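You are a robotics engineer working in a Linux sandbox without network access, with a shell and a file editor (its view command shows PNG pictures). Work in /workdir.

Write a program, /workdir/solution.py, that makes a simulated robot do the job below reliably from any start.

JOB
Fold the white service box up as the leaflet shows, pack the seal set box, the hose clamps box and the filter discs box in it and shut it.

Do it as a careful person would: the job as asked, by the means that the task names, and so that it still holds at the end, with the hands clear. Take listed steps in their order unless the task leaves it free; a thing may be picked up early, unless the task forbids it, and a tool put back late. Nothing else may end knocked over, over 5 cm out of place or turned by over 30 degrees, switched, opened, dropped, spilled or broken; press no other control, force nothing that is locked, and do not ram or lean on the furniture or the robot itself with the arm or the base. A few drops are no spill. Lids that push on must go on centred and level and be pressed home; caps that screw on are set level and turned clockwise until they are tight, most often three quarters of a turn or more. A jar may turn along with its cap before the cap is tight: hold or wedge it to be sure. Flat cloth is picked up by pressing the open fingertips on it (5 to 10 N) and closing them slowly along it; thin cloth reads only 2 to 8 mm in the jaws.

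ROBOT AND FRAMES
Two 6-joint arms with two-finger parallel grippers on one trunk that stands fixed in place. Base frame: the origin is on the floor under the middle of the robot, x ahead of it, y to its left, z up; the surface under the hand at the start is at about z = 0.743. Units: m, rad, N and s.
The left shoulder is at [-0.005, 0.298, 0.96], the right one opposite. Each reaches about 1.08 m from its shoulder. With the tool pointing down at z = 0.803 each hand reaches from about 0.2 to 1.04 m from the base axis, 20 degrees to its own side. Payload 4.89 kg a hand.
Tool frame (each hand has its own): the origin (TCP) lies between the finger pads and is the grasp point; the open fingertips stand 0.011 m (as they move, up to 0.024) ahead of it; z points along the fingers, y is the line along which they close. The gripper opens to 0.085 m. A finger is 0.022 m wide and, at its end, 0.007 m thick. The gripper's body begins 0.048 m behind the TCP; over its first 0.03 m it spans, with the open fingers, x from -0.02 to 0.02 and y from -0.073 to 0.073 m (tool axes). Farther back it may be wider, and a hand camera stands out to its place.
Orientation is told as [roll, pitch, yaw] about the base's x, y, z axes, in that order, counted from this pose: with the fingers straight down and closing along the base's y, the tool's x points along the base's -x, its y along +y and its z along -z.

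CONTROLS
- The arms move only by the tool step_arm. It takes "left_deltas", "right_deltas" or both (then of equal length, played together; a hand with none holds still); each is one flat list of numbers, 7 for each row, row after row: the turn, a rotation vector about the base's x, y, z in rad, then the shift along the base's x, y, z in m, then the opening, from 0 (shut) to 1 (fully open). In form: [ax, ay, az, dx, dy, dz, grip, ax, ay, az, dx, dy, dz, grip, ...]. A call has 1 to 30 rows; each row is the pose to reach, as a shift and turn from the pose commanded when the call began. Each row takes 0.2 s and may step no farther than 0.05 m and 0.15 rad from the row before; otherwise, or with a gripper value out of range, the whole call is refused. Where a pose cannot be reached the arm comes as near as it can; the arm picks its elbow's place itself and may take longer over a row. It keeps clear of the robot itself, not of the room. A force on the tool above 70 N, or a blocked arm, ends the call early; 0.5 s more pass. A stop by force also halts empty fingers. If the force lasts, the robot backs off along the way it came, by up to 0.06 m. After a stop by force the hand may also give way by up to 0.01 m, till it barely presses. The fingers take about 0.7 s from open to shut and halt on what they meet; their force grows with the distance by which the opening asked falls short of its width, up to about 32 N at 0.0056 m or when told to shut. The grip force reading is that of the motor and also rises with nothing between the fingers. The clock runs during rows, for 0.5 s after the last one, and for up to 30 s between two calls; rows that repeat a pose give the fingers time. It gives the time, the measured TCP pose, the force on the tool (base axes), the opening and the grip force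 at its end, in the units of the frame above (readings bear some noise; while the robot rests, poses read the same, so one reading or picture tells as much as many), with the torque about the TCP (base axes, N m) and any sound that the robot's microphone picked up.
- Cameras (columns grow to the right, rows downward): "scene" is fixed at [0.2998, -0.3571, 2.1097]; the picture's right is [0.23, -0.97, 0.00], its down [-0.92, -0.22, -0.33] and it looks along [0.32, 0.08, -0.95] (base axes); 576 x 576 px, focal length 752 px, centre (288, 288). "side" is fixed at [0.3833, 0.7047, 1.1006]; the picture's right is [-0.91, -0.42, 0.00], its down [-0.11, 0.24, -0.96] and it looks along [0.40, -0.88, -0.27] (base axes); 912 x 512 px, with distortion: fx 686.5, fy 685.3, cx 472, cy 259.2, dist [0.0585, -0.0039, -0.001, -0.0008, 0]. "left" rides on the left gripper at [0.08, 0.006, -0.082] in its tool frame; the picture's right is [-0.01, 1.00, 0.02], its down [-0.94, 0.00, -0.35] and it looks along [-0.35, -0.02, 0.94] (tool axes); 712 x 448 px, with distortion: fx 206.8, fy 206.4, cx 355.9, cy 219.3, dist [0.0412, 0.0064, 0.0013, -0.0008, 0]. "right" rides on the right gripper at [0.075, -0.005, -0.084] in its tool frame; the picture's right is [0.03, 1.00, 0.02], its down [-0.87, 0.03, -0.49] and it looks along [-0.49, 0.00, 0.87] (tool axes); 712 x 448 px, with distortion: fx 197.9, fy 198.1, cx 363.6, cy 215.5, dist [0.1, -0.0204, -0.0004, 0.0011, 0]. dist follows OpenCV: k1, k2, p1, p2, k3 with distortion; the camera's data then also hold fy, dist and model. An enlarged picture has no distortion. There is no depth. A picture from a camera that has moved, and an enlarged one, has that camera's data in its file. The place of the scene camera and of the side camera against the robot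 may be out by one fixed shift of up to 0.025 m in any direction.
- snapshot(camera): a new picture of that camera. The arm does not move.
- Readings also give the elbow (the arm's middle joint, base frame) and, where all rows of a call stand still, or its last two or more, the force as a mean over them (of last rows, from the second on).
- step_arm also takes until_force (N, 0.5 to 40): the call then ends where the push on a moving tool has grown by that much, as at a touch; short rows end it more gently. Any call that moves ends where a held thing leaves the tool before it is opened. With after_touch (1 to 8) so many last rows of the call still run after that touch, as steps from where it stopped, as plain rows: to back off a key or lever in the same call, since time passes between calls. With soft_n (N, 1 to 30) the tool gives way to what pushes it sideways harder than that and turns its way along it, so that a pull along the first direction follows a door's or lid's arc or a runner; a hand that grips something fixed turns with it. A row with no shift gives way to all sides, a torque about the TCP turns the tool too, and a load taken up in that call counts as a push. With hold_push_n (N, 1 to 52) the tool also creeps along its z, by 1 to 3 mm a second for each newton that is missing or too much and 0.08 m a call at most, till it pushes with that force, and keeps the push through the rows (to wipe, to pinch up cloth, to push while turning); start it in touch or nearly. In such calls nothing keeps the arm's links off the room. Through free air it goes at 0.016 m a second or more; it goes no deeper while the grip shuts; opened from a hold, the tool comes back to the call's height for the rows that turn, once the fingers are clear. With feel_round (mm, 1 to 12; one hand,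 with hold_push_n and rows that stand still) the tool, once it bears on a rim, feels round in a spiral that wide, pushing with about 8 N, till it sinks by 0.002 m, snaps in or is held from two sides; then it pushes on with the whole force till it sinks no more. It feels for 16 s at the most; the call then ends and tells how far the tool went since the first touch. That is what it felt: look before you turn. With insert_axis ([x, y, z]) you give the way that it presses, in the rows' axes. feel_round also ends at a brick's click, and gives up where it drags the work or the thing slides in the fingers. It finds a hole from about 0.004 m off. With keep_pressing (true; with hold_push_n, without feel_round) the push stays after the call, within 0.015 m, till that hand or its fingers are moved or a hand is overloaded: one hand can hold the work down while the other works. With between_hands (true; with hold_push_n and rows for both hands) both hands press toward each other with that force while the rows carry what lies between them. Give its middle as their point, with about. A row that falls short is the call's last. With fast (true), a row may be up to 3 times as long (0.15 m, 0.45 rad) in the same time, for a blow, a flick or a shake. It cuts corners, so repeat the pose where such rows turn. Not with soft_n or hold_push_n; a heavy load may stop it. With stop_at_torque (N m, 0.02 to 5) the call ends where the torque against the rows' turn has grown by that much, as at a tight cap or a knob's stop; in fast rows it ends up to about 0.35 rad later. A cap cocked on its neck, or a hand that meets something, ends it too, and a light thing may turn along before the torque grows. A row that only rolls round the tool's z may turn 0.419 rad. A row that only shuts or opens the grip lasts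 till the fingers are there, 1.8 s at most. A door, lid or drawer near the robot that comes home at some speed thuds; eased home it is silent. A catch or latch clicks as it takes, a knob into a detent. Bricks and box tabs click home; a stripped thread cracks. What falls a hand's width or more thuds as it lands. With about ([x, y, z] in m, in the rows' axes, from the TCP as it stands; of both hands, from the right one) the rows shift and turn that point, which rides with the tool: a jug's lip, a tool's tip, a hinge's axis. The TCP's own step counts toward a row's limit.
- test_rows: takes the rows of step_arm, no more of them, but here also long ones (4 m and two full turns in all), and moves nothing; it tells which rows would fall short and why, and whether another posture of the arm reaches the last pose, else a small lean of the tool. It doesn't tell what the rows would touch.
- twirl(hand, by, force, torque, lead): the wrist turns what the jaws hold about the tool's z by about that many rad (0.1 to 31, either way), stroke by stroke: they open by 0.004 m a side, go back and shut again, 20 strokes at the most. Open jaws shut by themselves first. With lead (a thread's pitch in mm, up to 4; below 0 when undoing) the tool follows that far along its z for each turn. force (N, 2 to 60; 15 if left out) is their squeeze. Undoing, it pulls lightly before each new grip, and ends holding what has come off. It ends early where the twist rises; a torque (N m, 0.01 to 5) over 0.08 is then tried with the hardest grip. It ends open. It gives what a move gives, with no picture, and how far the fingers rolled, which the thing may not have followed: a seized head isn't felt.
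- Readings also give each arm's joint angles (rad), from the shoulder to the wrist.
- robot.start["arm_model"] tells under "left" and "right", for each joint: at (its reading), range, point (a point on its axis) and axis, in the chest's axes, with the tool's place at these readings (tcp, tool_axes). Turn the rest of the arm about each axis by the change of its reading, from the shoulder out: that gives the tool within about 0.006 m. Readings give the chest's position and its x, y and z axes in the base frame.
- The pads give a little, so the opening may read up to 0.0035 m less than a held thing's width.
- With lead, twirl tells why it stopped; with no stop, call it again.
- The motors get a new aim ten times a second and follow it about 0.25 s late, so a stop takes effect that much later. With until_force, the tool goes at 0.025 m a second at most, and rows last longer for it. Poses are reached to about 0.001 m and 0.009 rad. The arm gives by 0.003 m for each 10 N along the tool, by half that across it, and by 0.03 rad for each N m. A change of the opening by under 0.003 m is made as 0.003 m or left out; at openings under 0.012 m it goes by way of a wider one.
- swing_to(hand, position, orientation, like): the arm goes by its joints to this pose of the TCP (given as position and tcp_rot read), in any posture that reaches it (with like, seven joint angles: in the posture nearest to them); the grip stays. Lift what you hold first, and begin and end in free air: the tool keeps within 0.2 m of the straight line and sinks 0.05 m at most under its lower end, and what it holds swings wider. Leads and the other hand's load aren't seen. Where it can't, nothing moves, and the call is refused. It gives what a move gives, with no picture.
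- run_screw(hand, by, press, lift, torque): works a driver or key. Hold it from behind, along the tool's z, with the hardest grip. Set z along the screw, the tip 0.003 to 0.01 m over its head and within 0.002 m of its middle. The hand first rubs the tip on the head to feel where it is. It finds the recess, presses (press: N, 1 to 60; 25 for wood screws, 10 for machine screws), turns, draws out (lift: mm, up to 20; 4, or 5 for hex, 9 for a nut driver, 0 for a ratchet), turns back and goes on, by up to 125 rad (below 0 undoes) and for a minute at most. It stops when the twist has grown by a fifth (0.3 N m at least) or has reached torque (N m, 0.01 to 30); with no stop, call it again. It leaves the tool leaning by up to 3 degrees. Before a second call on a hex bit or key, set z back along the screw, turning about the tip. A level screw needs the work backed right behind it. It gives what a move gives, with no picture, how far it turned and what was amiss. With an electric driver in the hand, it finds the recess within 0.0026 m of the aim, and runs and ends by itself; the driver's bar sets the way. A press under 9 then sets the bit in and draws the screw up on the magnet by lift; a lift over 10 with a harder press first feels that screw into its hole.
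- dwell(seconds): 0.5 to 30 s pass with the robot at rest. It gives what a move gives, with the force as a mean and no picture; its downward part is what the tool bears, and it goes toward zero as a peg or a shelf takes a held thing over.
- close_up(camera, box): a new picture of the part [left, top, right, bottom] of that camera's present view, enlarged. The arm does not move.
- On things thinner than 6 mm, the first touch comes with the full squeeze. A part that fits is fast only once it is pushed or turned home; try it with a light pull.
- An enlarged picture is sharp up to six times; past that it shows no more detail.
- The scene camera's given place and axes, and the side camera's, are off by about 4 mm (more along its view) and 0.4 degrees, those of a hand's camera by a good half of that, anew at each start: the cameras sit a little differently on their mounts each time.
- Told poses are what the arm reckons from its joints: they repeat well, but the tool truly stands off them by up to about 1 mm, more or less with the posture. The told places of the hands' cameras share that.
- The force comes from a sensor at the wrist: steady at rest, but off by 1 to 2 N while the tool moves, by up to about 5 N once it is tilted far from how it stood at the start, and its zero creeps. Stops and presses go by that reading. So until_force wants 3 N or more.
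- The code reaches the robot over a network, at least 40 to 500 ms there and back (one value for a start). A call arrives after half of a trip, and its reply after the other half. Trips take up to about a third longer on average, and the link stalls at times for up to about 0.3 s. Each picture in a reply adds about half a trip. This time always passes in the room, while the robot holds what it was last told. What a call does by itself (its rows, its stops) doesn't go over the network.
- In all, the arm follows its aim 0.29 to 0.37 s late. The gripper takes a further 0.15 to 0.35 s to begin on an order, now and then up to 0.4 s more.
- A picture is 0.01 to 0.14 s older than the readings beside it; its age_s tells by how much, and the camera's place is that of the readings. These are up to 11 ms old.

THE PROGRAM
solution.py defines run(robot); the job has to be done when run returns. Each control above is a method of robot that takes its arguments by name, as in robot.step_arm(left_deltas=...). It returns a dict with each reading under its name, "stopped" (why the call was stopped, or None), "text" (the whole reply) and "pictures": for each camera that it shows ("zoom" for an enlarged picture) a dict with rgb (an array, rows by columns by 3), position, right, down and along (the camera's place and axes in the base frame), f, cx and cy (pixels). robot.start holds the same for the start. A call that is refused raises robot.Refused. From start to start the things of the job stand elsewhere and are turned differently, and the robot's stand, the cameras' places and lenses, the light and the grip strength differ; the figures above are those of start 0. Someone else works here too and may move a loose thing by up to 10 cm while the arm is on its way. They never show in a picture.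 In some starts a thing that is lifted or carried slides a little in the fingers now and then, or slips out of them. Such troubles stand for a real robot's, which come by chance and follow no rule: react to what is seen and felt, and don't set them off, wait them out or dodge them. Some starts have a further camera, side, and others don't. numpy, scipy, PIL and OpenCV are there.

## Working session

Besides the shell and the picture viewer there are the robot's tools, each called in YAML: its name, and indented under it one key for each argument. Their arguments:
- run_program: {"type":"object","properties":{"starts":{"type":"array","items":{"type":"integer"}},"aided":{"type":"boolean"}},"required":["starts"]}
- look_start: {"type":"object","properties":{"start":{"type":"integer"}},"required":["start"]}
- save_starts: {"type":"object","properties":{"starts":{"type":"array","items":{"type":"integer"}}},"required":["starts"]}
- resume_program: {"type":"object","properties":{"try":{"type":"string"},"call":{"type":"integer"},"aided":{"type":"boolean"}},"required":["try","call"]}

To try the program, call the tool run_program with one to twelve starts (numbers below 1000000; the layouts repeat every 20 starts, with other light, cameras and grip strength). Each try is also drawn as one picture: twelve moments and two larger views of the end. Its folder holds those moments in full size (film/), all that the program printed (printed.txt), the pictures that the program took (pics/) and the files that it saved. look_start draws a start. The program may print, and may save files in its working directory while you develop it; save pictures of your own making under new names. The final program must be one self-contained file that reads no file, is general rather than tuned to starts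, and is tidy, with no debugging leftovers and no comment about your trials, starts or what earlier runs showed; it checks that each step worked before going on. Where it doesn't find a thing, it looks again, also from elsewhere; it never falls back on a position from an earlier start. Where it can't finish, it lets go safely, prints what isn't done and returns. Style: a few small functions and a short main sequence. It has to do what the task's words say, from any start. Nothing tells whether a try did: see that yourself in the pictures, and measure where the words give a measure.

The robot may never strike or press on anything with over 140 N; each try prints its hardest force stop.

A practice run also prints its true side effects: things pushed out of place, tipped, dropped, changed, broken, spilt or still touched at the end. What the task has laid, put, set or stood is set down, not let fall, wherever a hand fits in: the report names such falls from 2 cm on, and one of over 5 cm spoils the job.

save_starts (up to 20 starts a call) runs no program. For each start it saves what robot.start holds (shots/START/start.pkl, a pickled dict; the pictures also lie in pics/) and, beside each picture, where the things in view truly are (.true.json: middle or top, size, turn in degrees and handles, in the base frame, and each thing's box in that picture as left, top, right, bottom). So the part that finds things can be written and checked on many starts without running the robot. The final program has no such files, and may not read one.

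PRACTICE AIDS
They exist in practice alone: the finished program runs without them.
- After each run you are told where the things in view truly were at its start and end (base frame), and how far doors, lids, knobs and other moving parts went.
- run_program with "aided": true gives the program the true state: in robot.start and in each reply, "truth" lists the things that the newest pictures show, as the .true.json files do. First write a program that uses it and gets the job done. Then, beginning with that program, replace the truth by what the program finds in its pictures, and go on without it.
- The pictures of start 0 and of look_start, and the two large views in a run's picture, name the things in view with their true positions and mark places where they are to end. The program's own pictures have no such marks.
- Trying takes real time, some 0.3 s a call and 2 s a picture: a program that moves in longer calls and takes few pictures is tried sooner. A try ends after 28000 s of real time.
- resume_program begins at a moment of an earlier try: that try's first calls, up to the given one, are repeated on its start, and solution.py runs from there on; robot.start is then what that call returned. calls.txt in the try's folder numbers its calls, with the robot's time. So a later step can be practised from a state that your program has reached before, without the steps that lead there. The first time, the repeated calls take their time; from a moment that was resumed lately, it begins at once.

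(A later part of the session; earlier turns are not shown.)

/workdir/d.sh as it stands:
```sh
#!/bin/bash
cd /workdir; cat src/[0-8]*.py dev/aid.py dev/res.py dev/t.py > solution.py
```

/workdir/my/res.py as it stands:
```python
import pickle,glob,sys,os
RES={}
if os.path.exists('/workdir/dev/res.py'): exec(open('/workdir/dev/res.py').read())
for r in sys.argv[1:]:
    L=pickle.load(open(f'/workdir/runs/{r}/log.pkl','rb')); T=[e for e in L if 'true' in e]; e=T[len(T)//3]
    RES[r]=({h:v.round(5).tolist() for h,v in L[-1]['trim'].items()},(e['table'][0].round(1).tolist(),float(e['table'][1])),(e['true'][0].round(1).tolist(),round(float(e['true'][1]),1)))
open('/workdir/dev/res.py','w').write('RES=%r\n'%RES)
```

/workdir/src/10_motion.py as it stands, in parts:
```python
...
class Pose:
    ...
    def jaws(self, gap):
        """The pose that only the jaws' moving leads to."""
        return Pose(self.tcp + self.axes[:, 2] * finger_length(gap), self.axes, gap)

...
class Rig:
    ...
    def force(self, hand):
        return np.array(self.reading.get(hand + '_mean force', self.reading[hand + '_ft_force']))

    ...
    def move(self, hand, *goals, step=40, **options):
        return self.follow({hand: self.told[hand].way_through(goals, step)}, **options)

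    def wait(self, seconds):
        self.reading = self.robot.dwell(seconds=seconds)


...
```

```bash
cd /workdir && cat src/40_fold.py src/45_cartons.py
```

```text
class Crease:
    """A level crease, and the card that lies outward of it."""

    def __init__(self, hinge, outward, length):
        self.hinge, self.outward, self.length = np.array(hinge, float), outward, length

    def point(self, degrees, radius, below=1.5):
        """A point on the card's underside when it is folded by so much."""
        return self.hinge + leaning(self.outward, 90 - degrees) * radius + leaning(self.outward, 180 - degrees) * below


FRONT = Crease([0, -76.5, 1.5], -Y, 133.5)
WALL_TOP = Crease([0, -76.5, 66.7], -Y, 68.3)
INNER = Crease([0, -69.7, 66.7], -Y, 61.5)
BACK = Crease([0, 76.5, 1.5], Y, 264.5)
FLOOR = Crease([0, 76.5, 1.5], -Y, 153)
LID = Crease([0, 76.5, 66.5], Y, 142.5)
FLAP = Crease([0, 284, 1.5], Y, 57)


class Edge:
    """The shut fingers, set on the table beside a flat panel's edge, which they lift by friction."""

    def __init__(self, rig, box, hand, crease, up, camera):
        self.rig, self.box, self.hand, self.crease, self.up, self.camera = rig, box, hand, crease, up, camera
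        self.bite = 1.5
        travel(rig, box, hand, self.finger(crease.point(0, crease.length + 6, -8)))
        self.free = rig.force(hand)
        for depth in (3.5, 5.5):
            rig.move(hand, self.finger(crease.point(0, crease.length + 6, depth)), step=3)
            if self.felt()[2] > 3:
                break
        self.depth = depth - max(0, self.felt()[2] - 3) / 3

    def felt(self):
        return (self.rig.force(self.hand) - self.free) @ self.box.axes

    def finger(self, point, lean=0):
        """The pose with the fingertips' inward edge at the point and the hand leaning outward."""
        tilt = turn(np.cross(Z, self.crease.outward), lean)
        return self.box.pose(point + tilt @ self.crease.outward * HALF_FINGER, tilt @ self.up, tilt @ self.camera)

    def press(self):
        crease = self.crease
        against = lambda: self.finger(crease.point(0, crease.length - self.bite, self.depth))
        self.rig.move(self.hand, self.finger(crease.point(0, crease.length + 6, self.depth)), against(), step=4)
        for _ in range(4):
            missing = 8.5 - self.felt() @ crease.outward
            if missing < 1.5:
                break
            self.bite += min(2.5, missing / 3)
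            self.rig.move(self.hand, against())
        print('   push', round(1.5 - self.depth, 1), round(self.bite, 1), self.felt())  #dbg

    def arc(self, degrees):
        bite = np.interp(degrees, [0, 30, 80], [self.bite, self.bite + 2, 13])
        depth = np.interp(degrees, [30, 80], [self.depth, 1.5])
        return self.finger(self.crease.point(degrees, self.crease.length - bite, depth))

    def loosen(self, degrees):
        """A first short lift, after which the edge stays off the table; then presses against it anew."""
        self.press()
        self.rig.move(self.hand, *map(self.arc, np.linspace(1, degrees, 18)))
        rep(self.rig, 'first', self.box)  #dbg
        self.rig.move(self.hand, self.finger(self.crease.point(degrees, self.crease.length + 8)),
                      self.finger(self.crease.point(3, self.crease.length + 10)), step=12)
        self.press()


def fold_over(rig, box, hand, crease, angle, up, camera):
    """Lifts a flat panel and bends it past its place, to which it springs back."""
    edge = Edge(rig, box, hand, crease, up, camera)
    edge.loosen(24)
    rig.move(hand, *map(edge.arc, np.linspace(4, angle, 30)))
    rep(rig, 'end', box)  #dbg
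    rig.wait(5)
    rig.move(hand, *map(edge.arc, np.linspace(angle, 55, 10)))


def fold_side(rig, box, side):
    hold_floor(rig, box, box.lid_hand, -side * 22, 35, 35)
    fold_over(rig, box, box.front_hand, Crease([side * 91.5, -15, 1.5], X * side, 64.5), 155, leaning(-Y, 20), -X)
    inspect(rig, box, box.front_hand, 0, {('side', side): 88, ('ear', side, 1): -22, ('ear', side, -1): -22})
    return box.folds['side', side] > 78


def fold_ear(rig, box, side, end):
    """Sweeps an ear round into the tray, low down, so that it springs back to stand square."""
    hand, angle = box.lid_hand if end > 0 else box.front_hand, 166 if box.folds['ear', side, end] > 60 else 161
    hold_floor(rig, box, other(hand), *((0, -10, 25) if end > 0 else (0, 35, 35)))
    hinge = np.array([side * 91.5, end * 73.5, 13])
    behind = lambda degrees: X * side * cos(degrees) + Y * end * sin(degrees)

    def at(degrees, off=1.5):
        facing = behind(np.clip(degrees, 30, 140))
        tip = hinge + behind(degrees + 90) * 46 + behind(degrees) * off + leaning(facing, 105) * HALF_FINGER
        return box.pose(tip, leaning(facing, 15), facing)

    travel(rig, box, hand, at(-35, 8), 100)
    rig.move(hand, *map(at, np.linspace(-35, angle, 28)))
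    rep(rig, 'end', box)  #dbg
    rig.wait(4)
    rig.move(hand, *map(at, np.linspace(angle, 65, 10)))
    if end > 0:
        square_up(rig, box, hand, side)
    inspect(rig, box, hand, end * 30, {('side', side): 85 + 4 * end, ('ear', side, end): 93})
    return box.folds['ear', side, end] > 87


def square_up(rig, box, hand, side):
    """Nudges a side wall upright."""
    own = box.side_of(hand)
    at = lambda x: box.pose(X * side * (x + HALF_FINGER) + own * 20 + Z * 45, leaning(own, 20))
    travel(rig, box, hand, at(118), 100)
    rig.move(hand, at(91.5), at(91.5), at(91.5), at(105), step=8)


def raise_front(rig, box):
    """Stands the front wall up and creases it at its top."""
    hand = box.front_hand
    hold_floor(rig, box, box.lid_hand, 0, 30, 25)
    edge = Edge(rig, box, hand, FRONT, Z, -Y)
    edge.loosen(32)
    radius = lambda a: np.interp(a, [0, 15, 45, 75], [133.5 - edge.bite, 131.5 - edge.bite, 128 - edge.bite, 88])
    rig.move(hand, *[edge.finger(FRONT.point(a, radius(a)), np.interp(a, [5, 65, 90], [0, 30, 15]))
                     for a in np.linspace(2, 91, 40)])
    rep(rig, 'up', box)  #dbg
    rig.move(hand, *[edge.finger(WALL_TOP.point(a, 23), np.interp(a, [90, 160, 190], [15, 0, -10]))
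                     for a in np.linspace(95, 188, 14)])
    rep(rig, 'top', box)  #dbg
    rig.wait(4)
    rig.move(hand, edge.finger([0, -75, 100]), edge.finger([0, -160, 100], 10), step=8)
    inspect(rig, box, hand, -40, {'front': 51, 'top': 45, 'inner': 4})
    return box.folds['front'] > 40 and box.folds['top'] + box.folds['inner'] > 35


def straddle(box, outer, inner):
    """The pose with one fingertip at each of these points, across the front wall."""
    across = inner - outer
    return box.pose((outer + inner) / 2, np.cross(X, across), -X, np.linalg.norm(across))


def roll_over(rig, box):
    """Rolls the inner wall over the ears between the fingers, and presses its tabs into their slots."""
    hand, level, outer = box.front_hand, INNER.point(180, 56), np.array([0, -78.5, 14])
    hold_floor(rig, box, box.lid_hand, 0, 30, 25)
    way = []
    for back in np.linspace(80, 0, 24):
        tip = FRONT.hinge + turn(X, back) @ (INNER.point(180, 56 + back / 6) - FRONT.hinge)
        way.append(straddle(box, tip - turn(X, -back / 5) @ (level - outer), tip))
    travel(rig, box, hand, way[0], 160)
    rig.move(hand, *way, step=8)
    rep(rig, 'level', box)  #dbg
    rig.move(hand, *[straddle(box, outer, INNER.point(a, 56)) for a in np.linspace(183, 250, 23)])
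    rep(rig, '250', box)  #dbg
    rig.move(hand, straddle(box, outer + Z * 2, outer + Z * 2 + Y * 18), step=1.5)
    rep(rig, '18', box)  #dbg
    rig.move(hand, straddle(box, outer - Z * 3, outer - Z * 3 + Y * 10), step=0.7)
    rep(rig, '10', box)  #dbg
    rig.move(hand, rig.told[hand].opened(0))
    rep(rig, 'shut %s' % rig.measured(hand).gap, box)  #dbg
    rig.wait(4)
    rep(rig, 'later %s' % rig.measured(hand).gap, box)  #dbg
    closed = rig.measured(hand).gap < 13
    rig.move(hand, rig.told[hand].jaws(50))
    if closed:
        bear_on(rig, box, hand, box.pose([0, -72, 68], Z, -Y), 28, 100)
    rep(rig, 'pressed', box)  #dbg
    inspect(rig, box, hand, -40, {'front': 90, 'top': 90, 'inner': 90})
    if box.folds['front'] < 80:
        return False
    box.folds.update(dict.fromkeys(['front', 'top', 'inner', ('side', 1), ('side', -1), ('ear', 1, -1), ('ear', -1, -1)], 90))
    return True


def raise_back(rig, box):
    """Stands the back wall up by the flap's far edge, and lets it spring back."""
    hand = box.lid_hand
    hold(rig, box, box.front_hand, box.pose([0, 0, 3], leaning(-Y, 10)), 150)
    edge = Edge(rig, box, hand, BACK, Z, Y)
    edge.loosen(28)

    def at(degrees):
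        lean = np.interp(degrees, [5, 22, 60, 97], [0, 35, 35, 20])
        radius = BACK.length - np.interp(degrees, [4, 14, 30], [edge.bite, edge.bite + 3, 17])
        return edge.finger(BACK.point(degrees, radius) - leaning(Y, lean) * 9, lean)

    rig.move(hand, *map(at, np.linspace(4, 30, 25)))
    rep(rig, '30', box)  #dbg
    rig.move(hand, *map(at, np.linspace(33, 98, 20)))
    rep(rig, 'up', box)  #dbg
    rig.move(hand, *map(at, np.linspace(98, 25, 22)), edge.finger(BACK.point(22, 285), 20))
    inspect(rig, box, hand, 120, {'back': 27})
    return box.folds['back'] > 14


def on_lid(box, degrees):
    return on_card(box, box.front_hand, BACK.point(degrees, 105, -1.5), 30, -1)


def lay_lid_down(rig, box):
    """Pins the lid to the table, which tips the tray up."""
    stand_by(rig, box, box.lid_hand)
    travel(rig, box, box.front_hand, on_lid(box, 65), 200)
    rig.move(box.front_hand, *[on_lid(box, a) for a in np.linspace(65, 6, 20)])
    bear_on(rig, box, box.front_hand, on_lid(box, 0), 32, 0)
    box.folds['floor'] = max(box.folds['back'], box.folds.get('floor', 0))
    inspect(rig, box, box.lid_hand, 230, {'back': 0})
    return box.folds['back'] < 8


def fold_wing(rig, box, side):
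    hold(rig, box, box.front_hand, on_lid(box, 0), 230)
    fold_over(rig, box, box.lid_hand, Crease([side * 87.5, 230, 1.5], X * side, 55.5), 161, leaning(Y, 25), -X)
    inspect(rig, box, box.lid_hand, 230, {('wing', side): 95})
    return box.folds['wing', side] > 86


def fold_flap(rig, box):
    """Creases the flap short of square, so that it will spring against the front wall and keep the lid shut."""
    hold(rig, box, box.front_hand, on_lid(box, 0), 230)
    fold_over(rig, box, box.lid_hand, FLAP, 108, Z, Y)
    inspect(rig, box, box.lid_hand, 230, {'flap': 62})
    return box.folds['flap'] > 48


def set_tray_down(rig, box):
    on_floor = lambda degrees: box.pose(FLOOR.point(degrees, 45, -3), leaning(Y, 10), Y)
    stand_by(rig, box, box.lid_hand)
    if rig.force(box.front_hand)[2] > 10:
        rig.move(box.front_hand, *[on_lid(box, a) for a in np.linspace(0, 50, 12)])
    travel(rig, box, box.front_hand, on_floor(60), 110)
    rig.move(box.front_hand, *map(on_floor, np.linspace(60, 0, 20)))
    stand_by(rig, box, box.front_hand)
    inspect(rig, box, box.lid_hand, 100, {'floor': 0, 'back': 26, 'lid': 5})
    return box.folds['floor'] < 8


CARTON_HEIGHT = 18
# For each small box: two blends of log red, green and blue that its colour raises, and its rough size.
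CARTONS = {'seal set box': ([[-1, 1, 0], [-0.4, 1.4, -1]], (75, 50)),
           'hose clamps box': ([[-0.7, 0, 0.7], [0, -1.4, 1.4]], (70, 45)),
           'filter discs box': ([[1.2, -1.2, 0], [1.4, -0.4, -1]], (55, 50))}


class Carton:
    """A small box that lies flat: the place under its middle, the direction of its length, its size."""

    def __init__(self, foot, heading, size):
        self.foot, self.heading, self.size = np.array(foot), heading, np.array(size)

    def distance(self, points):
        """How far these points lie outside it, seen from above."""
        beyond = np.abs(((points - self.foot) @ turn(Z, self.heading))[..., :2]) - self.size / 2
        return np.linalg.norm(beyond.clip(0), axis=-1) + beyond.max(-1).clip(max=0)


def patch_of_colour(view, name, grid):
    """The point of the grid around which the picture shows this small box's colour; None where it doesn't."""
    strength = (view.colours(grid) @ np.transpose(CARTONS[name][0])).min(-1)
    strength = ndimage.uniform_filter(np.nan_to_num(strength - np.nanmedian(strength).clip(0)), 9)
    return grid.reshape(-1, 3)[strength.argmax()] if strength.max() > 0.16 else None


def fit_carton(view, name, patch):
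    """The small box around a patch of its colour, from its outline on the table; None where that doesn't fit."""
    size, span = np.array(CARTONS[name][1]), np.arange(-75, 75, 1.5)
    grid = level_grid(Box(patch, 0), span, span).reshape(-1, 3)
    colours = view.colours(grid)
    seen = np.isfinite(colours[:, 0])
    grid, (red, green, blue) = grid[seen], (colours[seen] - np.median(colours[seen], 0)).T
    cover = np.max([np.abs(red - green - np.median(red - green)) / 0.2, red / 0.6, blue / 0.7], 0)
    cover = np.clip(2 * cover - 0.55, 0, 1)
    rays = (grid - view.position) / (view.position[2] - patch[2])
    layers = grid + rays * np.linspace(0, CARTON_HEIGHT, 3)[:, None, None]
    carton = lambda values: Carton(patch + [*values[:2], -CARTON_HEIGHT], values[2], size + values[3:])

    def misfit(values, blur):
        inside = 0.5 - 0.5 * np.tanh(carton(values).distance(layers).min(0) / blur)
        return np.concatenate([inside - cover, values[3:] * blur / 4, [values[3] * size[1] / size[0] - values[4]]])

    fit = lambda values, blur: optimize.least_squares(misfit, values, args=(blur,), xtol=1e-3, ftol=1e-4, method='lm')
    best = min((fit(fit([0, 0, heading, 0, 0], 4).x, 1) for heading in range(10, 180, 45)), key=lambda found: found.cost)
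    found = carton(best.x)
    filled = cover[found.distance(grid) < 0].sum() * 1.5 ** 2 / found.size.prod()
    found.filled = filled  #dbg
    return found if filled > 0.7 and np.abs(found.size / size - 1).max() < 0.2 else None


def look_down(rig, x, y):
    return look_at(rig, rig.table, 'right', np.array([x, y, 0]), Z, -X, 300)


def carton_on_table(rig, box, view, name):
    """This small box, where the picture shows it on the table outside the tray."""
    grid = level_grid(rig.table, np.arange(-20, 520, 3), np.arange(20 - TABLE_WIDTH, -300, 3), CARTON_HEIGHT)
    grid[Carton(box.origin, box.heading, (190, 160)).distance(grid) < 0] = -1e5
    patch = patch_of_colour(view, name, grid)
    return None if patch is None else fit_carton(view, name, patch)


def cartons_on_table(rig, box, view, names=CARTONS):
    found = {name: carton_on_table(rig, box, view, name) for name in names}
    return {name: carton for name, carton in found.items() if carton}


def find_cartons(rig, box, name):
    """The small boxes on the table, from the first outlook that shows this one."""
    for x, y in ((180, -850), (290, -850), (80, -850), (180, -650), (180, -450), (330, -700)):
        cartons = cartons_on_table(rig, box, look_down(rig, x, y))
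        if name in cartons:
            return cartons
    raise Failed(f'the {name} was not found')
```

```bash
cd /workdir && cat src/50_pack.py src/60_shut.py src/70_main.py dev/aid.py
```

```text
# Where each small box is set down in the tray, where the hand's camera is then, and toward which wall it is pushed.
SPOTS = {'seal set box': ([-24, 2, 3], -Y, -X * 76), 'hose clamps box': ([27, 3, 3], -X, Y * 59),
         'filter discs box': ([25, -25, 3], -Y, None)}
WALL_CLEAR = 100


class Grip:
    """A way for the right hand to take a small box by two of its sides."""

    def __init__(self, carton, quarter, skew, lean, offset):
        self.lean, self.skew = lean, skew
        self.crosswise = quarter % 2 == 0 or carton.size[0] < 1.25 * carton.size[1]
        self.width = carton.size[1 - quarter % 2]
        self.span = (self.width + 30 * abs(sin(skew))) / cos(skew)
        frame = Box(carton.foot, 0)
        camera = turn(Z, carton.heading + 90 * quarter + skew) @ X
        tip = turn(Z, -skew) @ camera * offset + camera * 8 * sin(lean) + Z * (3.5 + HALF_FINGER * sin(lean))
        self.pose = frame.pose(tip, leaning(-camera, lean), camera, min(self.span + 14, FULL_GAP))
        self.direct = self.crosswise and not (lean or skew or offset)
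        self.cost = (20 * (not self.direct) + lean / 5 + abs(skew) / 2 + abs(offset) / 2
                     + 4 * max(0, self.span + 10 - FULL_GAP))

    def risk(self, rig, others):
        """Grows as the hand and its arm come near to the wall, the robot, the stands and the other small boxes."""
        pose, half = self.pose, self.pose.gap / 2
        middles, radii = hand_spheres(pose, True)
        fingers = pose.tip + [(x, side * y, -z) for x in (-11, 0, 11) for side in (1, -1) for y in (half, half + 13)
                              for z in (0, 20)] @ pose.axes.T
        reach = np.hypot(*(pose.wrist - ARM_BASE['right'])[:2])
        lacks = [10 * (2 - rig.room(pose.shifted(Z * z))) for z in (0, 40)]
        lacks += [10 * (285 - reach), 10 * (reach - 880), 1000 * (pose.axes[0, 0] - 0.75)]
        lacks += [np.max(radii - 15 - rig.table.free(middles)), *[5 * (5 - thing.distance(fingers).min()) for thing in others]]
        return np.clip(lacks, 0, None).sum()


def best_grip(rig, carton, others):
    grips = [Grip(carton, *choice) for choice in product(range(4), (0, 12, -12, 24, -24), (0, 15, 25, 35, 45, 54), (0, 12, -12))]
    best, least = None, np.inf
    for grip in sorted(grips, key=lambda grip: grip.cost):
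        if grip.cost < least and grip.cost + grip.risk(rig, others) < least:
            best, least = grip, grip.cost + grip.risk(rig, others)
    best.total = least  #dbg
    return best


def holding(rig):
    return rig.reading['right_gripper_force'] > 2.5


def hover_over(rig, box, name):
    """Brings the open hand over a small box; tells the grip for it and where all of them lie, once it sees it there."""
    cartons = find_cartons(rig, box, name)
    for _ in range(4):
        expected = cartons.pop(name)
        grip = best_grip(rig, expected, cartons.values())
        travel(rig, rig.table, 'right', off_the_wall(rig, grip.pose.opened(FULL_GAP).shifted(Z * 70)), 0)
        seen = cartons_on_table(rig, box, look(rig, 'right'), [name])
        rep_carton(rig, name, expected, seen, grip)  #dbg
        cartons = {**cartons, **seen} if seen else find_cartons(rig, box, name)
        if seen and np.linalg.norm(seen[name].foot - expected.foot) < 10:
            return cartons.pop(name), list(cartons.values())
    raise Failed(f'the {name} does not stay in sight')


def pick_up(rig, grip):
    """Lowers the fingers around a small box, shuts them gently and lifts; tells whether they hold it."""
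    above = grip.pose.shifted(Z * 28)
    travel(rig, rig.table, 'right', above, 50)
    if not rig.move('right', grip.pose, step=4, until_force=5):
        for gap in np.arange(grip.span, grip.width - 14, -3.2):
            rig.move('right', grip.pose.opened(gap))
            if rig.reading['right_gripper_force'] > 7:
                break
    print('   grip', round(grip.width, 1), rig.reading['right_width'], rig.reading['right_gripper_force'])  #dbg
    if not holding(rig):
        rig.move('right', rig.told['right'].opened(grip.pose.gap))
    rig.move('right', above.opened(rig.told['right'].gap), step=10)
    return holding(rig)


def put_down(rig, frame, goal, height):
    """Carries what the hand holds to a pose, lowers it till it stands and lets go; tells whether it came along."""
    goal = goal.opened(rig.told['right'].gap)
    travel(rig, frame, 'right', goal.shifted(Z * min(height, WALL_CLEAR)), height)
    for lift, options in ((20, {'step': 20}), (-2, {'step': 2.5, 'until_force': 4})):
        if holding(rig):
            rig.move('right', goal.shifted(Z * lift), **options)
    arrived = holding(rig)
    print('   put', arrived, frame.local(rig.measured('right').tip), rig.force('right'), rig.reading['right_gripper_force'])  #dbg
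    loose = rig.told['right'].opened(rig.measured('right').gap + 7)
    rig.move('right', loose, loose)
    rig.move('right', loose.shifted(Z * 25), goal.opened(loose.gap).shifted(Z * min(height, WALL_CLEAR)), step=15)
    return arrived


def move_clear(rig, box, carton, others, grip):
    """Sets a held small box down where the hand can take it from straight above."""
    table, tray = rig.table, Carton(box.world(Y * 130), box.heading, (200, 430))

    def room(place):
        upright = rig.room(table.pose([*place, 70]))
        point = table.world([*place, 0])
        return min(upright, table.free(point[None])[0] - 70, place[0] - 70, tray.distance(point) - 70,
                   *[thing.distance(point) - 55 for thing in others], 30) - np.linalg.norm(point - carton.foot) / 20

    place = max(product(range(80, 340, 20), range(-880, -600, 20)), key=room)
    return put_down(rig, table, table.pose([*place, table.local(grip.pose.tip)[2]], leaning(Y, grip.lean), -Y), 28)


def push_aside(rig, box, spot, wall, width):
    """Pushes the small box at a spot in the tray till its far side is where the wall's vector ends."""
    way = unit(wall)
    at = lambda depth, z: box.pose(spot + way * (depth - spot @ way - HALF_FINGER) + Z * z, Z, -np.abs(way), 20)
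    start, end = spot @ way - width / 2 - 7, np.linalg.norm(wall) - width
    travel(rig, box, 'right', at(start, 28), WALL_CLEAR)
    if not rig.move('right', at(start, 5), step=4, until_force=5):
        rig.move('right', at(end, 5), at(end, 5), at(end - 5, 5), step=5)
    rig.move('right', rig.told['right'].shifted(Z * WALL_CLEAR))


def in_tray(rig, box, name):
    view = inspect(rig, box, 'right', 40 * box.side_of('left')[1])
    floor = level_grid(box, np.arange(-84, 85, 3), np.arange(-63, 67, 3), 3 + CARTON_HEIGHT)
    return patch_of_colour(view, name, floor) is not None


def pack(rig, box, name):
    spot, camera, wall = SPOTS[name]
    stand_by(rig, box, 'left')
    for _ in range(3):
        carton, others = hover_over(rig, box, name)
        grip = best_grip(rig, carton, others)
        if not pick_up(rig, grip):
            continue
        if not grip.direct:
            move_clear(rig, box, carton, others, grip)
            continue
        width, height = rig.measured('right').gap + 1.5, WALL_CLEAR if box.lid_hand == 'left' else 240
        if put_down(rig, box, box.pose(spot + Z * 3.5, Z, camera), height) and wall is not None:
            push_aside(rig, box, np.array(spot), wall, width)
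        return in_tray(rig, box, name)
    return False


def on_rim(box, lean, depth=0):
    """The pose with the shut fingertips on the front wall's outer edge."""
    return box.pose([0, -78, 68.2 - depth], leaning(-Y, lean), -Y)


def behind(box, point):
    """The pose with the shut fingers' forward edge at a point of the lid's outside."""
    return box.pose(point + leaning(Y, 135) * HALF_FINGER, leaning(Y, 45), Y)


def on_hinge(box, slope, radius, depth=0):
    """The pose with the shut fingertips flat on the lid when it stands open by this slope."""
    return box.pose(LID.point(180 - slope, radius) - Z * depth, leaning(Y, min(slope, 45)), Y)


def on_flap(box, slope, fold, radius=42):
    """The pose with the shut fingers' edge on the flap's outside."""
    flap = Crease(LID.point(180 - slope, LID.length, 0), -Y, FLAP.length)
    point = flap.point(slope - fold, radius, -1.5)
    return box.pose(point + leaning(-Y, 115) * HALF_FINGER, leaning(-Y, 25), -Y)


def swing_lid(rig, box):
    """Swings the lid over the tray, which the other hand holds, and pins it at its hinge."""
    hand, holder = box.lid_hand, box.front_hand
    bear_on(rig, box, holder, on_rim(box, 10), 20)
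    travel(rig, box, hand, behind(box, BACK.point(12, 240)), 230)
    rig.move(hand, *[behind(box, BACK.point(a, np.interp(a, [40, 55, 80], [190, 145, 100]))) for a in np.linspace(14, 91, 26)])
    rep(rig, 'up', box)  #dbg
    rig.move(holder, *[on_rim(box, *values) for values in np.linspace([10, 6], [42, 3], 10)])
    rig.move(hand, *[behind(box, LID.point(a, 38)) for a in np.linspace(92, 135, 12)])
    rep(rig, '135', box)  #dbg
    rig.move(hand, *[on_hinge(box, *values) for values in np.linspace([45, 27], [30, 12], 10)],
             on_hinge(box, 30, 6, 3), on_hinge(box, 30, 6, 8), step=2)
    rep(rig, 'pinned', box)  #dbg


def tuck_flap(rig, box):
    hand, holder = box.front_hand, box.lid_hand
    away = lambda *by: rig.told[hand].shifted(box.axes @ by)
    rig.move(hand, away(0, -12, 8), box.pose([0, -133, 80], leaning(-Y, 35), -Y), on_flap(box, 30, 30, 85), on_flap(box, 30, 30), step=15)
    rig.move(hand, *[on_flap(box, 30, fold, np.interp(fold, [55, 110], [48, 40])) for fold in np.linspace(34, 110, 19)])
    rep(rig, 'tuck', box)  #dbg
    slopes = np.linspace(29, 12, 18)
    rig.follow({holder: [on_hinge(box, slope, 6, 8) for slope in slopes],
                hand: [on_flap(box, slope, np.interp(slope, [12, 20], [100, 110]), np.interp(slope, [12, 22], [17, 40]))
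                       for slope in slopes]})
    rep(rig, 'in', box)  #dbg
    rig.move(hand, away(0, -15, 5), away(0, -15, 50), step=12)


def press_lid(rig, box):
    hand, holder = box.front_hand, box.lid_hand
    over = lambda z: box.pose([0, -50, z], leaning(-Y, 15), -Y)
    rig.move(hand, over(135), over(100), step=12)
    rig.move(hand, over(64), step=3)
    rep(rig, 'down', box)  #dbg
    rig.move(holder, rig.told[other].shifted(Z * 60), step=8)
    rig.wait(6)
    rig.move(hand, over(135), step=4)


def lid_rise(rig, box):
    """How far the lid's front stands over the front wall, from the box's outline as seen from behind."""
    stand_by(rig, box, box.front_hand)
    view = look_at(rig, box, box.lid_hand, np.array([0, 100, 20]), leaning(Y, 35), Y, 130)
    rim, rises = box.world([(x, -78, 68) for x in range(-60, 61, 10)]), np.arange(-10.0, 110)
    strength = np.nan_to_num(np.nanmedian(edge_strength(view, rim, np.tile(Z, (len(rim), 1)), rises), 0))
    return rises[np.argmax(strength > max(0.6 * strength.max(), 0.05))] if strength.max() > 0.05 else np.inf


def shut(rig, box):
    stand_by(rig, box, box.front_hand)
    inspect(rig, box, box.lid_hand, 60, {name: box.folds[name] for name in ('back', 'lid')})
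    stand_by(rig, box, box.lid_hand)
    swing_lid(rig, box)
    tuck_flap(rig, box)
    press_lid(rig, box)
    rise = lid_rise(rig, box)
    rep(rig, 'rise %s' % rise, box)  #dbg
    return abs(rise) < 7


STEPS = [*[('raise a side wall', fold_side, side) for side in (1, -1)],
         *[('fold an ear in', fold_ear, side, end) for end in (-1, 1) for side in (1, -1)],
         ('raise the front wall', raise_front), ('lock the inner wall', roll_over),
         ('raise the back wall', raise_back), ('lay the lid down', lay_lid_down),
         *[('fold a wing in', fold_wing, side) for side in (1, -1)],
         ('fold the flap in', fold_flap), ('set the tray down', set_tray_down),
         *[('pack the ' + name, pack, name) for name in CARTONS], ('shut the lid', shut)]


def insist(rig, box, what, step, *details):
    """Does a step until it is seen to have worked."""
    for _ in range(4):
        try:
            if step(rig, box, *details):
                return
            print(f'The try to {what} did not work.')
        except Failed as trouble:
            print(f'The try to {what} broke off: {trouble}.')
    raise Failed(f'could not {what}')


def let_go(rig):
    """Sets down what the right hand holds and lifts both hands clear."""
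    if holding(rig) and rig.measured('right').gap > 14:
        rig.move('right', rig.told['right'].shifted(-Z * 250), step=5, until_force=4)
    for hand in HANDS:
        loose = rig.told[hand].opened(min(rig.measured(hand).gap + 10, FULL_GAP))
        rig.move(hand, loose, loose)
        travel(rig, Box([0, 0, ROUGH_LEVEL], 0), hand, loose.shifted(Z * max(0, ROUGH_LEVEL + 230 - loose.tip[2])))


def run(robot):
    rig, left = Rig(robot), list(STEPS)
    RIG[:] = [rig]  #dbg
    try:
        box, views = survey(rig)
        make_room(rig, box, views)
        while left:
            insist(rig, box, *left[0])
            left.pop(0)
    except (Failed, robot.Refused) as trouble:
        print(f'Stopped: {trouble}. Not done: ' + ', '.join(step[0] for step in left) + '.')
    let_go(rig)

# ---- practice aids
np.set_printoptions(precision=1, suppress=True, linewidth=170)
LAST={}; TRUTH={}; FRESH={}; LOG=[]; RIG=[]; TAG={}
import warnings,pickle; warnings.simplefilter('ignore')
class Spy:
    def __init__(s,robot): s._r=robot; s.start=robot.start; s.Refused=robot.Refused; s._note(robot.start); s.n=0
    def _note(s,r):
        tr=r.get('truth')
        if tr:
            FRESH.clear()
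            for t in tr: FRESH[t['name'].replace('white service box','B')]=t
            TRUTH.update(FRESH)
    def __getattr__(s,k):
        f=getattr(s._r,k)
        def g(**kw):
            r=f(**kw); s._note(r); s.n+=1
            if k=='snapshot' and LOG is not None: LOG.append(dict(n=s.n,reply={a:b for a,b in {**RIG[0].reading,**r}.items() if a not in('text','truth','arm_model')},truth=dict(TRUTH),fresh=list(FRESH),trim={h:v.copy() for h,v in RIG[0].trim.items()},table=RIG[0].table and (RIG[0].table.origin,RIG[0].table.heading),tag=dict(TAG)))
            for l in r['text'].split('\n'):
                if k in('step_arm','dwell') and not l.startswith(('clock','left_','right_','chest','hardest press','stops so far')) and 'joints allow' not in l and 'changed by as much' not in l: print('   !',s.n,l[:170])
            if 'leant' in r['text'] and r.get('stopped'): raise RuntimeError('leant')
            return r
        return g
SH={'left side':'sL','right side':'sR','left front ear':'efL','right front ear':'efR','left back ear':'ebL','right back ear':'ebR','front wall':'fw','wall top':'wt','inner wall':'iw','back wall':'bw','lid':'lid','left lid wing':'wL','right lid wing':'wR','lid flap':'flap'}
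def rep(rig,tag,box=None,look=False):
    if look:
        seen={}
        for c in (('scene','left','right') if look is True else look):
            rig.robot.snapshot(camera=c); seen.update(FRESH)
        FRESH.update(seen)
    M=np.eye(3) if box is None else box.axes
    b=FRESH.get('B'); now={v:round(FRESH['B '+k]['now']) for k,v in SH.items() if 'B '+k in FRESH}
    if b: now['B']=(b['centre'],b['yaw'],b['tilt'])
    print('[%d] %s t=%.0f'%(rig.robot.n,tag,rig.reading['clock']),'FL',rig.force('left')@M,'FR',rig.force('right')@M,' '.join('%s=%s'%(v,n) for v,n in now.items() if LAST.get(v,0)!=n)); LAST.update(now)
PIV={'B':(0,0),'B left side':(-91.5,0),'B right side':(91.5,0),'B front wall':(0,-76.5),'B back wall':(0,76.5)}
def true_box(rig,z=None):
    rig.robot.snapshot(camera='scene'); T=dict(FRESH)
    piv=dict(PIV)
    flat=lambda n: n in T and abs(T[n]['now'])<3
    if flat('B back wall'):
        piv['B lid']=(0,141.5)
        if flat('B lid'): piv.update({'B lid flap':(0,284),'B left lid wing':(-87.5,212.7),'B right lid wing':(87.5,212.7)})
    if flat('B front wall'): piv['B wall top']=(0,-141.7)
    ks=[k for k in piv if k in T]
    a=np.array([piv[k] for k in ks],float); b=np.array([T[k].get('pivot',T[k]['centre']) for k in ks])*1000
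    za=(a-a.mean(0))@[1,1j]; zb=(b-b.mean(0))[:,:2]@[1,1j]; h=np.degrees(np.angle(np.sum(zb*za.conj())))
    o=b.mean(0)-turn(Z,h)@[*a.mean(0),1.5]
    if z is not None: o[2]=z
    return Box(o,h)
def zoom(rig,cam,P,half,pics={}):
    if cam not in pics or cam in HANDS:
        pics[cam]=rig.robot.snapshot(camera=cam)['pictures'][cam]
    c=pics[cam]; d=np.array(P)/1000-c['position']; z=d@c['along']
    u=c['cx']+c['f']*(d@c['right'])/z; v=c['cy']+c['f']*(d@c['down'])/z; r=half/1000*c['f']/z
    H,W=c['rgb'].shape[:2]; k=W/H
    try: return rig.robot.close_up(camera=cam,box=[int(max(0,u-r*k)),int(max(0,v-r)),int(min(W,u+r*k)),int(min(H,v+r))])
    except Exception as e: print('zoom',e)
def fk(rig,hand):
    m=rig.robot.start['arm_model'][hand]; q=rig.reading[hand+'_joint angles']; R=np.eye(3); t=np.zeros(3); out=[]
    for p,a,q0,q1 in zip(m['point'],m['axis'],m['at'],q):
        p=np.array(p); out.append(R@p+t); r=Rotation.from_rotvec(np.array(a)*(q1-q0)).as_matrix(); t=t+R@(p-r@p); R=R@r
    return 1000*(np.array(out+[R@m['tcp']+t])+[0,0,.96])
main=run
def run(robot):
    robot=Spy(robot)
    try:
        if trial: RIG[:]=[Rig(robot)]; trial(RIG[0])
        else: main(robot)
        for c in ('scene',): robot.snapshot(camera=c)
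        if 'B' in TRUTH:
            b=Box(np.array(TRUTH['B']['centre'])*1000,TRUTH['B']['yaw']); rep(RIG[0],'END')
    except Exception:
        import traceback; print('CRASH',traceback.format_exc()[-900:])
    pickle.dump(LOG,open('log.pkl','wb'))
    print(' '*2600)
def names(box):
    m=1 if box.lid_hand=='left' else -1; N={'front wall':'front','wall top':'top','inner wall':'inner','back wall':'back','lid':'lid','lid flap':'flap'}
    for w,s in (('left',-m),('right',m)): N.update({w+' side':('side',s),w+' lid wing':('wing',s),w+' front ear':('ear',s,-1),w+' back ear':('ear',s,1)})
    return N
def cheat(rig,box,tag):
    T=TRUTH; tilt=T['B']['tilt']
    box.folds={v:T['B '+k]['now'] for k,v in names(box).items() if 'B '+k in T}; box.folds['floor']=tilt; box.folds['back']=box.folds.get('back',0)-tilt
    P=folded(box.folds); a=[];b=[]
    for k,v in names(box).items():
        if 'B '+k in FRESH:
            h={'front':(0,-76.5),'top':(0,-141.7),'inner':(0,-148),'back':(0,76.5),'lid':(0,141.5),'flap':(0,284.3)}.get(v) or (v[1]*{'side':91.5,'wing':87.3,'ear':124.5}[v[0]],{'side':0,'wing':213}.get(v[0],73.5*v[-1]))
            a.append(P[v][0]@[*h,1.5]+P[v][1]); b.append(np.array(T['B '+k]['pivot'])*1000)
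    a=box.world(a); b=np.array(b); za=(a-a.mean(0))[:,:2]@[1,1j]; zb=(b-b.mean(0))[:,:2]@[1,1j]; h=np.degrees(np.angle(np.sum(zb*za.conj())))
    t=Box(b.mean(0)+turn(Z,h)@(box.origin-a.mean(0)),box.heading+h); t.folds=dict(box.folds)
    LOG[-1]['true']=(t.origin.copy(),t.heading,t.folds); LOG[-1]['tag']=tag
    return t
def resumed(rig,run):
    """State for a resumed try: hands lifted, cameras' trim, table and true box from the log of that run."""
    rig.follow({h:[rig.told[h].shifted(Z*z) for z in (4,8,14,20,20,20)] for h in HANDS})
    rig.told={h:rig.measured(h) for h in HANDS}
    trim,table,(o,h)=RES[run]
    rig.trim={k:np.array(v) for k,v in trim.items()}; rig.table=Box(*table); box=Box(o,h)
    look(rig,'scene'); t=cheat(rig,box,'resumed'); box.place([*t.origin[:2],o[2]],t.heading); return box
def rep_box(rig,box,guess,expected,fit):
    LOG[-1]['est']=(guess.origin.copy(),guess.heading,dict(guess.folds)); LOG[-1]['prior']=(box.origin.copy(),box.heading,dict(box.folds),list(expected))
    t=cheat(rig,Box(box.origin,box.heading),'look') if 'B' in TRUTH else None
    nm=lambda n:''.join(map(str,n))
    if t: print('[%d] look fit %.2f moved %s err %s %.1f'%(rig.robot.n,fit,box.local(guess.origin)[:2],t.local(guess.origin)[:2],guess.heading-t.heading),*['%s %.0f/%.0f'%(nm(n),guess.folds[n],t.folds.get(n,np.nan)) for n in expected],*[(k[:4],t.local(np.array(FRESH[k]['centre'])*1000).round().tolist(),round(FRESH[k]['yaw']-t.heading)) for k in CARTONS if k in FRESH and np.abs(t.local(np.array(FRESH[k]['centre'])*1000)).max()<90])
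    else: print('[%d] look fit %.2f moved %s'%(rig.robot.n,fit,box.local(guess.origin)[:2]),*['%s %.0f'%(nm(n),guess.folds[n]) for n in expected])
def rep_carton(rig,name,expected,seen,grip):
    t=TRUTH.get(name)
    def err(c):
        if not t: return rig.table.local(c.foot)[:2]
        e=(c.foot-np.array(t['centre'])*1000)@turn(Z,t['yaw']); return np.r_[e[:2],(c.heading-t['yaw']+90)%180-90,c.size-np.array(t['size'][:2])*1000]
    print('[%d]'%rig.robot.n,name[:6],err(expected),err(seen[name]) if seen else None,'lean',grip.lean,'skew',grip.skew,'cost %.0f %.0f'%(grip.cost,grip.total))
```

```bash
cd /workdir && ls runs/051_start31; sed -n 222,230p runs/051_start31/calls.txt | cut -c1-400; sed -n 282,288p runs/051_start31/calls.txt | cut -c1-400; sed -n 304,310p runs/051_start31/calls.txt | cut -c1-400
```

```text
calls.txt
film
film.png
log.pkl
pics
printed.txt
solution.py
222 689.1 s step_arm
223 689.4 s snapshot
224 692.8 s step_arm
225 695.2 s step_arm
226 697.0 s step_arm
227 698.8 s step_arm
228 699.7 s step_arm
229 701.0 s step_arm
230 705.4 s step_arm
282 839.2 s step_arm
283 841.5 s step_arm
284 843.3 s step_arm
285 845.1 s step_arm
286 846.1 s step_arm
287 847.9 s step_arm
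288 849.5 s step_arm
304 890.3 s snapshot
305 893.6 s step_arm
306 896.0 s step_arm
307 897.7 s step_arm
308 899.5 s step_arm
309 900.5 s step_arm
310 901.9 s step_arm
```

```bash
cd /workdir && head -75 runs/051_start31/printed.txt | cut -c1-200; grep -h "grip \|crack" runs/0[34]*/printed.txt | cut -c1-150 | head -70
```

```text
blank [0.73, 0.73, 0.73]
agreed 0.9160940325497288 [691.2 121.1 743.4] -8.161567616336072 {'left': [0.62, -0.82, -2.18, 0.05, 0.01, 0.18], 'right': [0.01, -0.53, 1.61, 0.05, 0.02, 0.06]}
table 0.67 12.5 -226 580 other 0.12
goal [ 120. -550.    0.] [  7.1  30.5  14.1  85.6 180.   96.6 119.7 197.3]
level [np.float64(743.3139962346386), np.float64(743.6141401507092)]
[23] slid t=73 FL [2.3 0.  3.5] FR [ 2.3 -0.6  3.7] B=([0.586, 0.129, 0.745], 11.0, 0)
[27] look fit 0.96 moved [ 5.1 -0.4] err [ 0.6 -0.8] -0.1
[33] look fit 0.90 moved [ 0.5 -0.4] err [ 0.3 -1.2] 0.0
   push -1.2 3.2 [ 7.9 -0.4  2.9]
[39] first t=112 FL [-5.5  0.8 32.2] FR [ 9.7 -1.9 -0.1] sR=21 B=([0.585, 0.128, 0.745], 11.0, 0)
   push -1.2 3.2 [8.7 0.9 3. ]
[42] end t=123 FL [-4.4  0.6 31.8] FR [9.8 0.6 9.8] sR=147 efR=-27 ebR=-27
[46] look fit 0.91 moved [-0.9 -0.1] err [ 0.5 -0.6] 0.0 side1 87/86 ear11 -13/-14 ear1-1 -16/-14
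[52] look fit 0.91 moved [0.2 0.5] err [ 0.  -0.9] -0.1
   push -4.0 4.1 [-8.1 -2.5  2.9]
[59] first t=164 FL [ 4.2  0.4 28.1] FR [-6.  -1.7 -0.7] sL=20 sR=86 efR=-14 ebR=-14 B=([0.588, 0.13, 0.745], 11.0, 0)
   push -4.0 5.2 [-8.3 -2.3  0.6]
[63] end t=176 FL [ 4.9  0.5 27.9] FR [-7.3 -0.2 11.4] sL=148 efL=-28 ebL=-28
[67] look fit 0.93 moved [2.7 0.5] err [ 0.3 -0.5] 0.0 side-1 87/87 ear-11 -20/-17 ear-1-1 -16/-17
[74] look fit 0.94 moved [-1.4  0.5] err [ 0.5 -0.8] -0.0
[77] end t=218 FL [ 0.4  0.3 31.6] FR [-0.5 -0.   0.1] sL=87 sR=78 efL=-17 efR=160 ebL=-17 B=([0.587, 0.13, 0.745], 11.0, 0)
[81] look fit 0.91 moved [ 0.2 -0.2] err [ 0.6 -0.8] -0.0 side1 78/78 ear1-1 93/93
[83] end t=245 FL [ 0.4  0.2 31.8] FR [ 1.9 -1.1 -0.2] sL=79 efL=160 efR=93
[87] look fit 0.83 moved [-0.2 -0.2] err [ 0.4 -1.2] -0.0 side-1 79/79 ear-1-1 93/93
[94] look fit 0.91 moved [-0.4  1.5] err [ 0.5 -0.6] 0.1
[96] end t=293 FL [-0.3 -0.3  0. ] FR [-2.1  0.  31.5] sR=79 efL=93 ebR=160 B=([0.586, 0.131, 0.745], 11.0, 0)
[102] look fit 0.95 moved [0.5 0.1] err [ 0.7 -0.5] 0.0 side1 88/87 ear11 92/93
[104] end t=326 FL [ 1.8 -0.3  1.2] FR [-1.7  0.4 31.1] sL=80 sR=87 ebL=160 ebR=93
[110] look fit 0.96 moved [-0.1 -0. ] err [ 0.3 -0.6] 0.1 side-1 88/88 ear-11 92/93
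[117] look fit 0.84 moved [-1.6 -1.8] err [ 0.4 -0.8] -0.0
   push -1.8 3.1 [-1.5 -8.3  4.4]
[122] first t=380 FL [-0.8  2.9 32.5] FR [ 1.3 -4.   0.9] sL=88 ebL=93 fw=16 wt=14 iw=13 B=([0.585, 0.13, 0.745], 11.0, 0)
   push -1.8 3.1 [-0.9 -7.7  4. ]
[126] up t=394 FL [-0.3  4.  33.1] FR [ 0.3 -1.1  1.5] fw=88 wt=4 iw=4 B=([0.586, 0.131, 0.745], 11.0, 0)
[127] top t=398 FL [ 0.1  3.7 32.6] FR [ 0.7 -0.3  6.7] sR=88 efR=94 fw=89 wt=82 iw=11 B=([0.586, 0.13, 0.745], 11.0, 0)
[131] look fit 0.76 moved [0.7 1.1] err [ 0.3 -0.7] 0.0 front 50/50 top 44/47 inner 4/2
[133] level t=421 FL [ 0.7  2.5 32.6] FR [ 1.3 -0.8  1.8] efL=94 efR=95 fw=90 wt=81 iw=8 B=([0.586, 0.13, 0.745], 10.0, 0)
[134] 250 t=426 FL [ 0.7  1.9 32.4] FR [-0.6 -0.3  4.7] sL=90 sR=90 efL=91 efR=91 wt=97 iw=62
[135] 18 t=428 FL [ 0.5  0.5 32.9] FR [ 0.4 -0.5  0.6] efL=90 efR=90 fw=89 wt=74 iw=99 B=([0.586, 0.129, 0.745], 10.0, 0)
   ! 136 stopped in row 4 (right hand): the held thing left the tool; the commanded pose is now the measured one
[137] 10 t=433 FL [0.4 1.1 4.2] FR [-0.7 -0.8  2.9] fw=90 wt=78 iw=103 B=([0.586, 0.13, 0.745], 10.0, 0)
[138] shut 9.2 t=435 FL [0.8 0.6 3.4] FR [-0.8 -0.1  2.7] sR=89 iw=102
[139] later 9.2 t=440 FL [0.8 0.6 4.4] FR [ 0.5 -0.5  3.1] wt=79
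   ! 142 heard: click, click
[144] pressed t=453 FL [0.6 0.2 3.7] FR [-2.7 -0.3 25.1] wt=89 iw=90 B=([0.586, 0.129, 0.745], 10.0, 0)
[146] look fit 0.64 moved [ 0.5 -1.1] err [ 0.1 -0.6] -0.0 front 90/90 top 97/89 inner 90/90
[153] look fit 0.99 moved [1.8 1. ] err [ 0.7 -0.4] 0.1
   push -0.8 1.5 [-0.2  7.2  3.7]
[157] first t=489 FL [1.  2.6 0.9] FR [-0.6 -2.6 29.9] bw=13 flap=5 B=([0.588, 0.129, 0.745], 10.0, 0)
   push -0.8 2.7 [-0.8  7.1  4.9]
[161] 30 t=502 FL [1.  2.  1.6] FR [-0.2 -5.9 30.4] bw=16
[162] up t=506 FL [1.1 0.5 1.6] FR [ 0.3 -4.6 29.9] bw=86 flap=3
[165] look fit 0.77 moved [ 0.8 -2. ] err [ 1.1 -0.6] 0.1 back 34/30
[175] look fit 0.88 moved [-2.9  1.9] err [0.1 0.4] -0.0 back 1/-2
   push 0.6 3.2 [10.4 -1.4  1.9]
[180] first t=555 FL [14.8 -0.7  2.3] FR [-2.5 -1.6 32.7] bw=26 lid=1 wR=22 flap=1 B=([0.585, 0.138, 0.782], 10.0, 28)
   push 0.6 3.2 [ 9.9 -1.6  1.8]
[183] end t=566 FL [ 3.5 -0.2  3.8] FR [-2.3 -1.8 32.3] wR=162
[187] look fit 0.85 moved [ 0.2 -0. ] err [0.3 0.3] 0.0 wing1 97/95
   push -4.0 1.5 [-7.5  0.5  0.2]
[192] first t=591 FL [-6.   0.3 -0.1] FR [-1.5 -1.2 31.5] wL=22 wR=95
   push -4.0 1.5 [-7.9  2.   0.5]
[195] end t=601 FL [-1.4  0.2  4. ] FR [-1.3 -1.2 31.8] wL=163
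[199] look fit 0.74 moved [-0.5 -0. ] err [-0.4  0.3] -0.1 wing-1 90/96
   push -0.8 2.1 [-1.4  9.5  3.6]
[204] first t=628 FL [-1.3 10.1  1.2] FR [-1.8 -1.4 31.9] wL=96 flap=23
   push -0.8 2.1 [-0.3  7.9  3.8]
[207] end t=638 FL [-0.   2.2  1. ] FR [-1.7 -1.3 32.2] flap=108
[211] look fit 0.77 moved [0.3 1.5] err [-0.2  1.9] -0.4 flap 62/62
[218] look fit 0.77 moved [ 1.5 -1.5] err [ 0.9 -0.4] -0.0 floor 1/0 back 27/28 lid 5/4
[223] seal s [-0.1  1.2  0.6  4.6  3.9] [0.5 0.5 0.4 1.3 2.1] lean 15 skew 0 cost 23 23
   ! 227 heard: crack
   grip 51.1 0.0428 26.8
   ! 228 stopped in row 1 (right hand): the held thing left the tool; the commanded pose is now the measured one
[233] seal s [-0.1  1.7  0.6  3.  -1.3] [ 0.7  1.4  0.4  0.6 -2.6] lean 15 skew 0 cost 23 23
```

```bash
cd /workdir && sed -i 's/rig.told\[other\]/rig.told[holder]/' src/60_shut.py && cat > dev/t.py <<'E'
def trial(rig):
    p=rig.told['right']; print(p.gap, TRUTH.get('seal set box'))
    for gap in np.arange(51.5,45.5,-0.4):
        rig.move('right',p.jaws(gap+4),p.jaws(gap))
        a=(rig.reading['right_width'],rig.reading['right_gripper_force'])
        rig.wait(1)
        print(round(gap,1),a,rig.reading['right_width'],rig.reading['right_gripper_force'],rig.force('right'),rig.reading['clock'])
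    print(rig.reading['text'])
E
./d.sh
```

```text
(no output)
```

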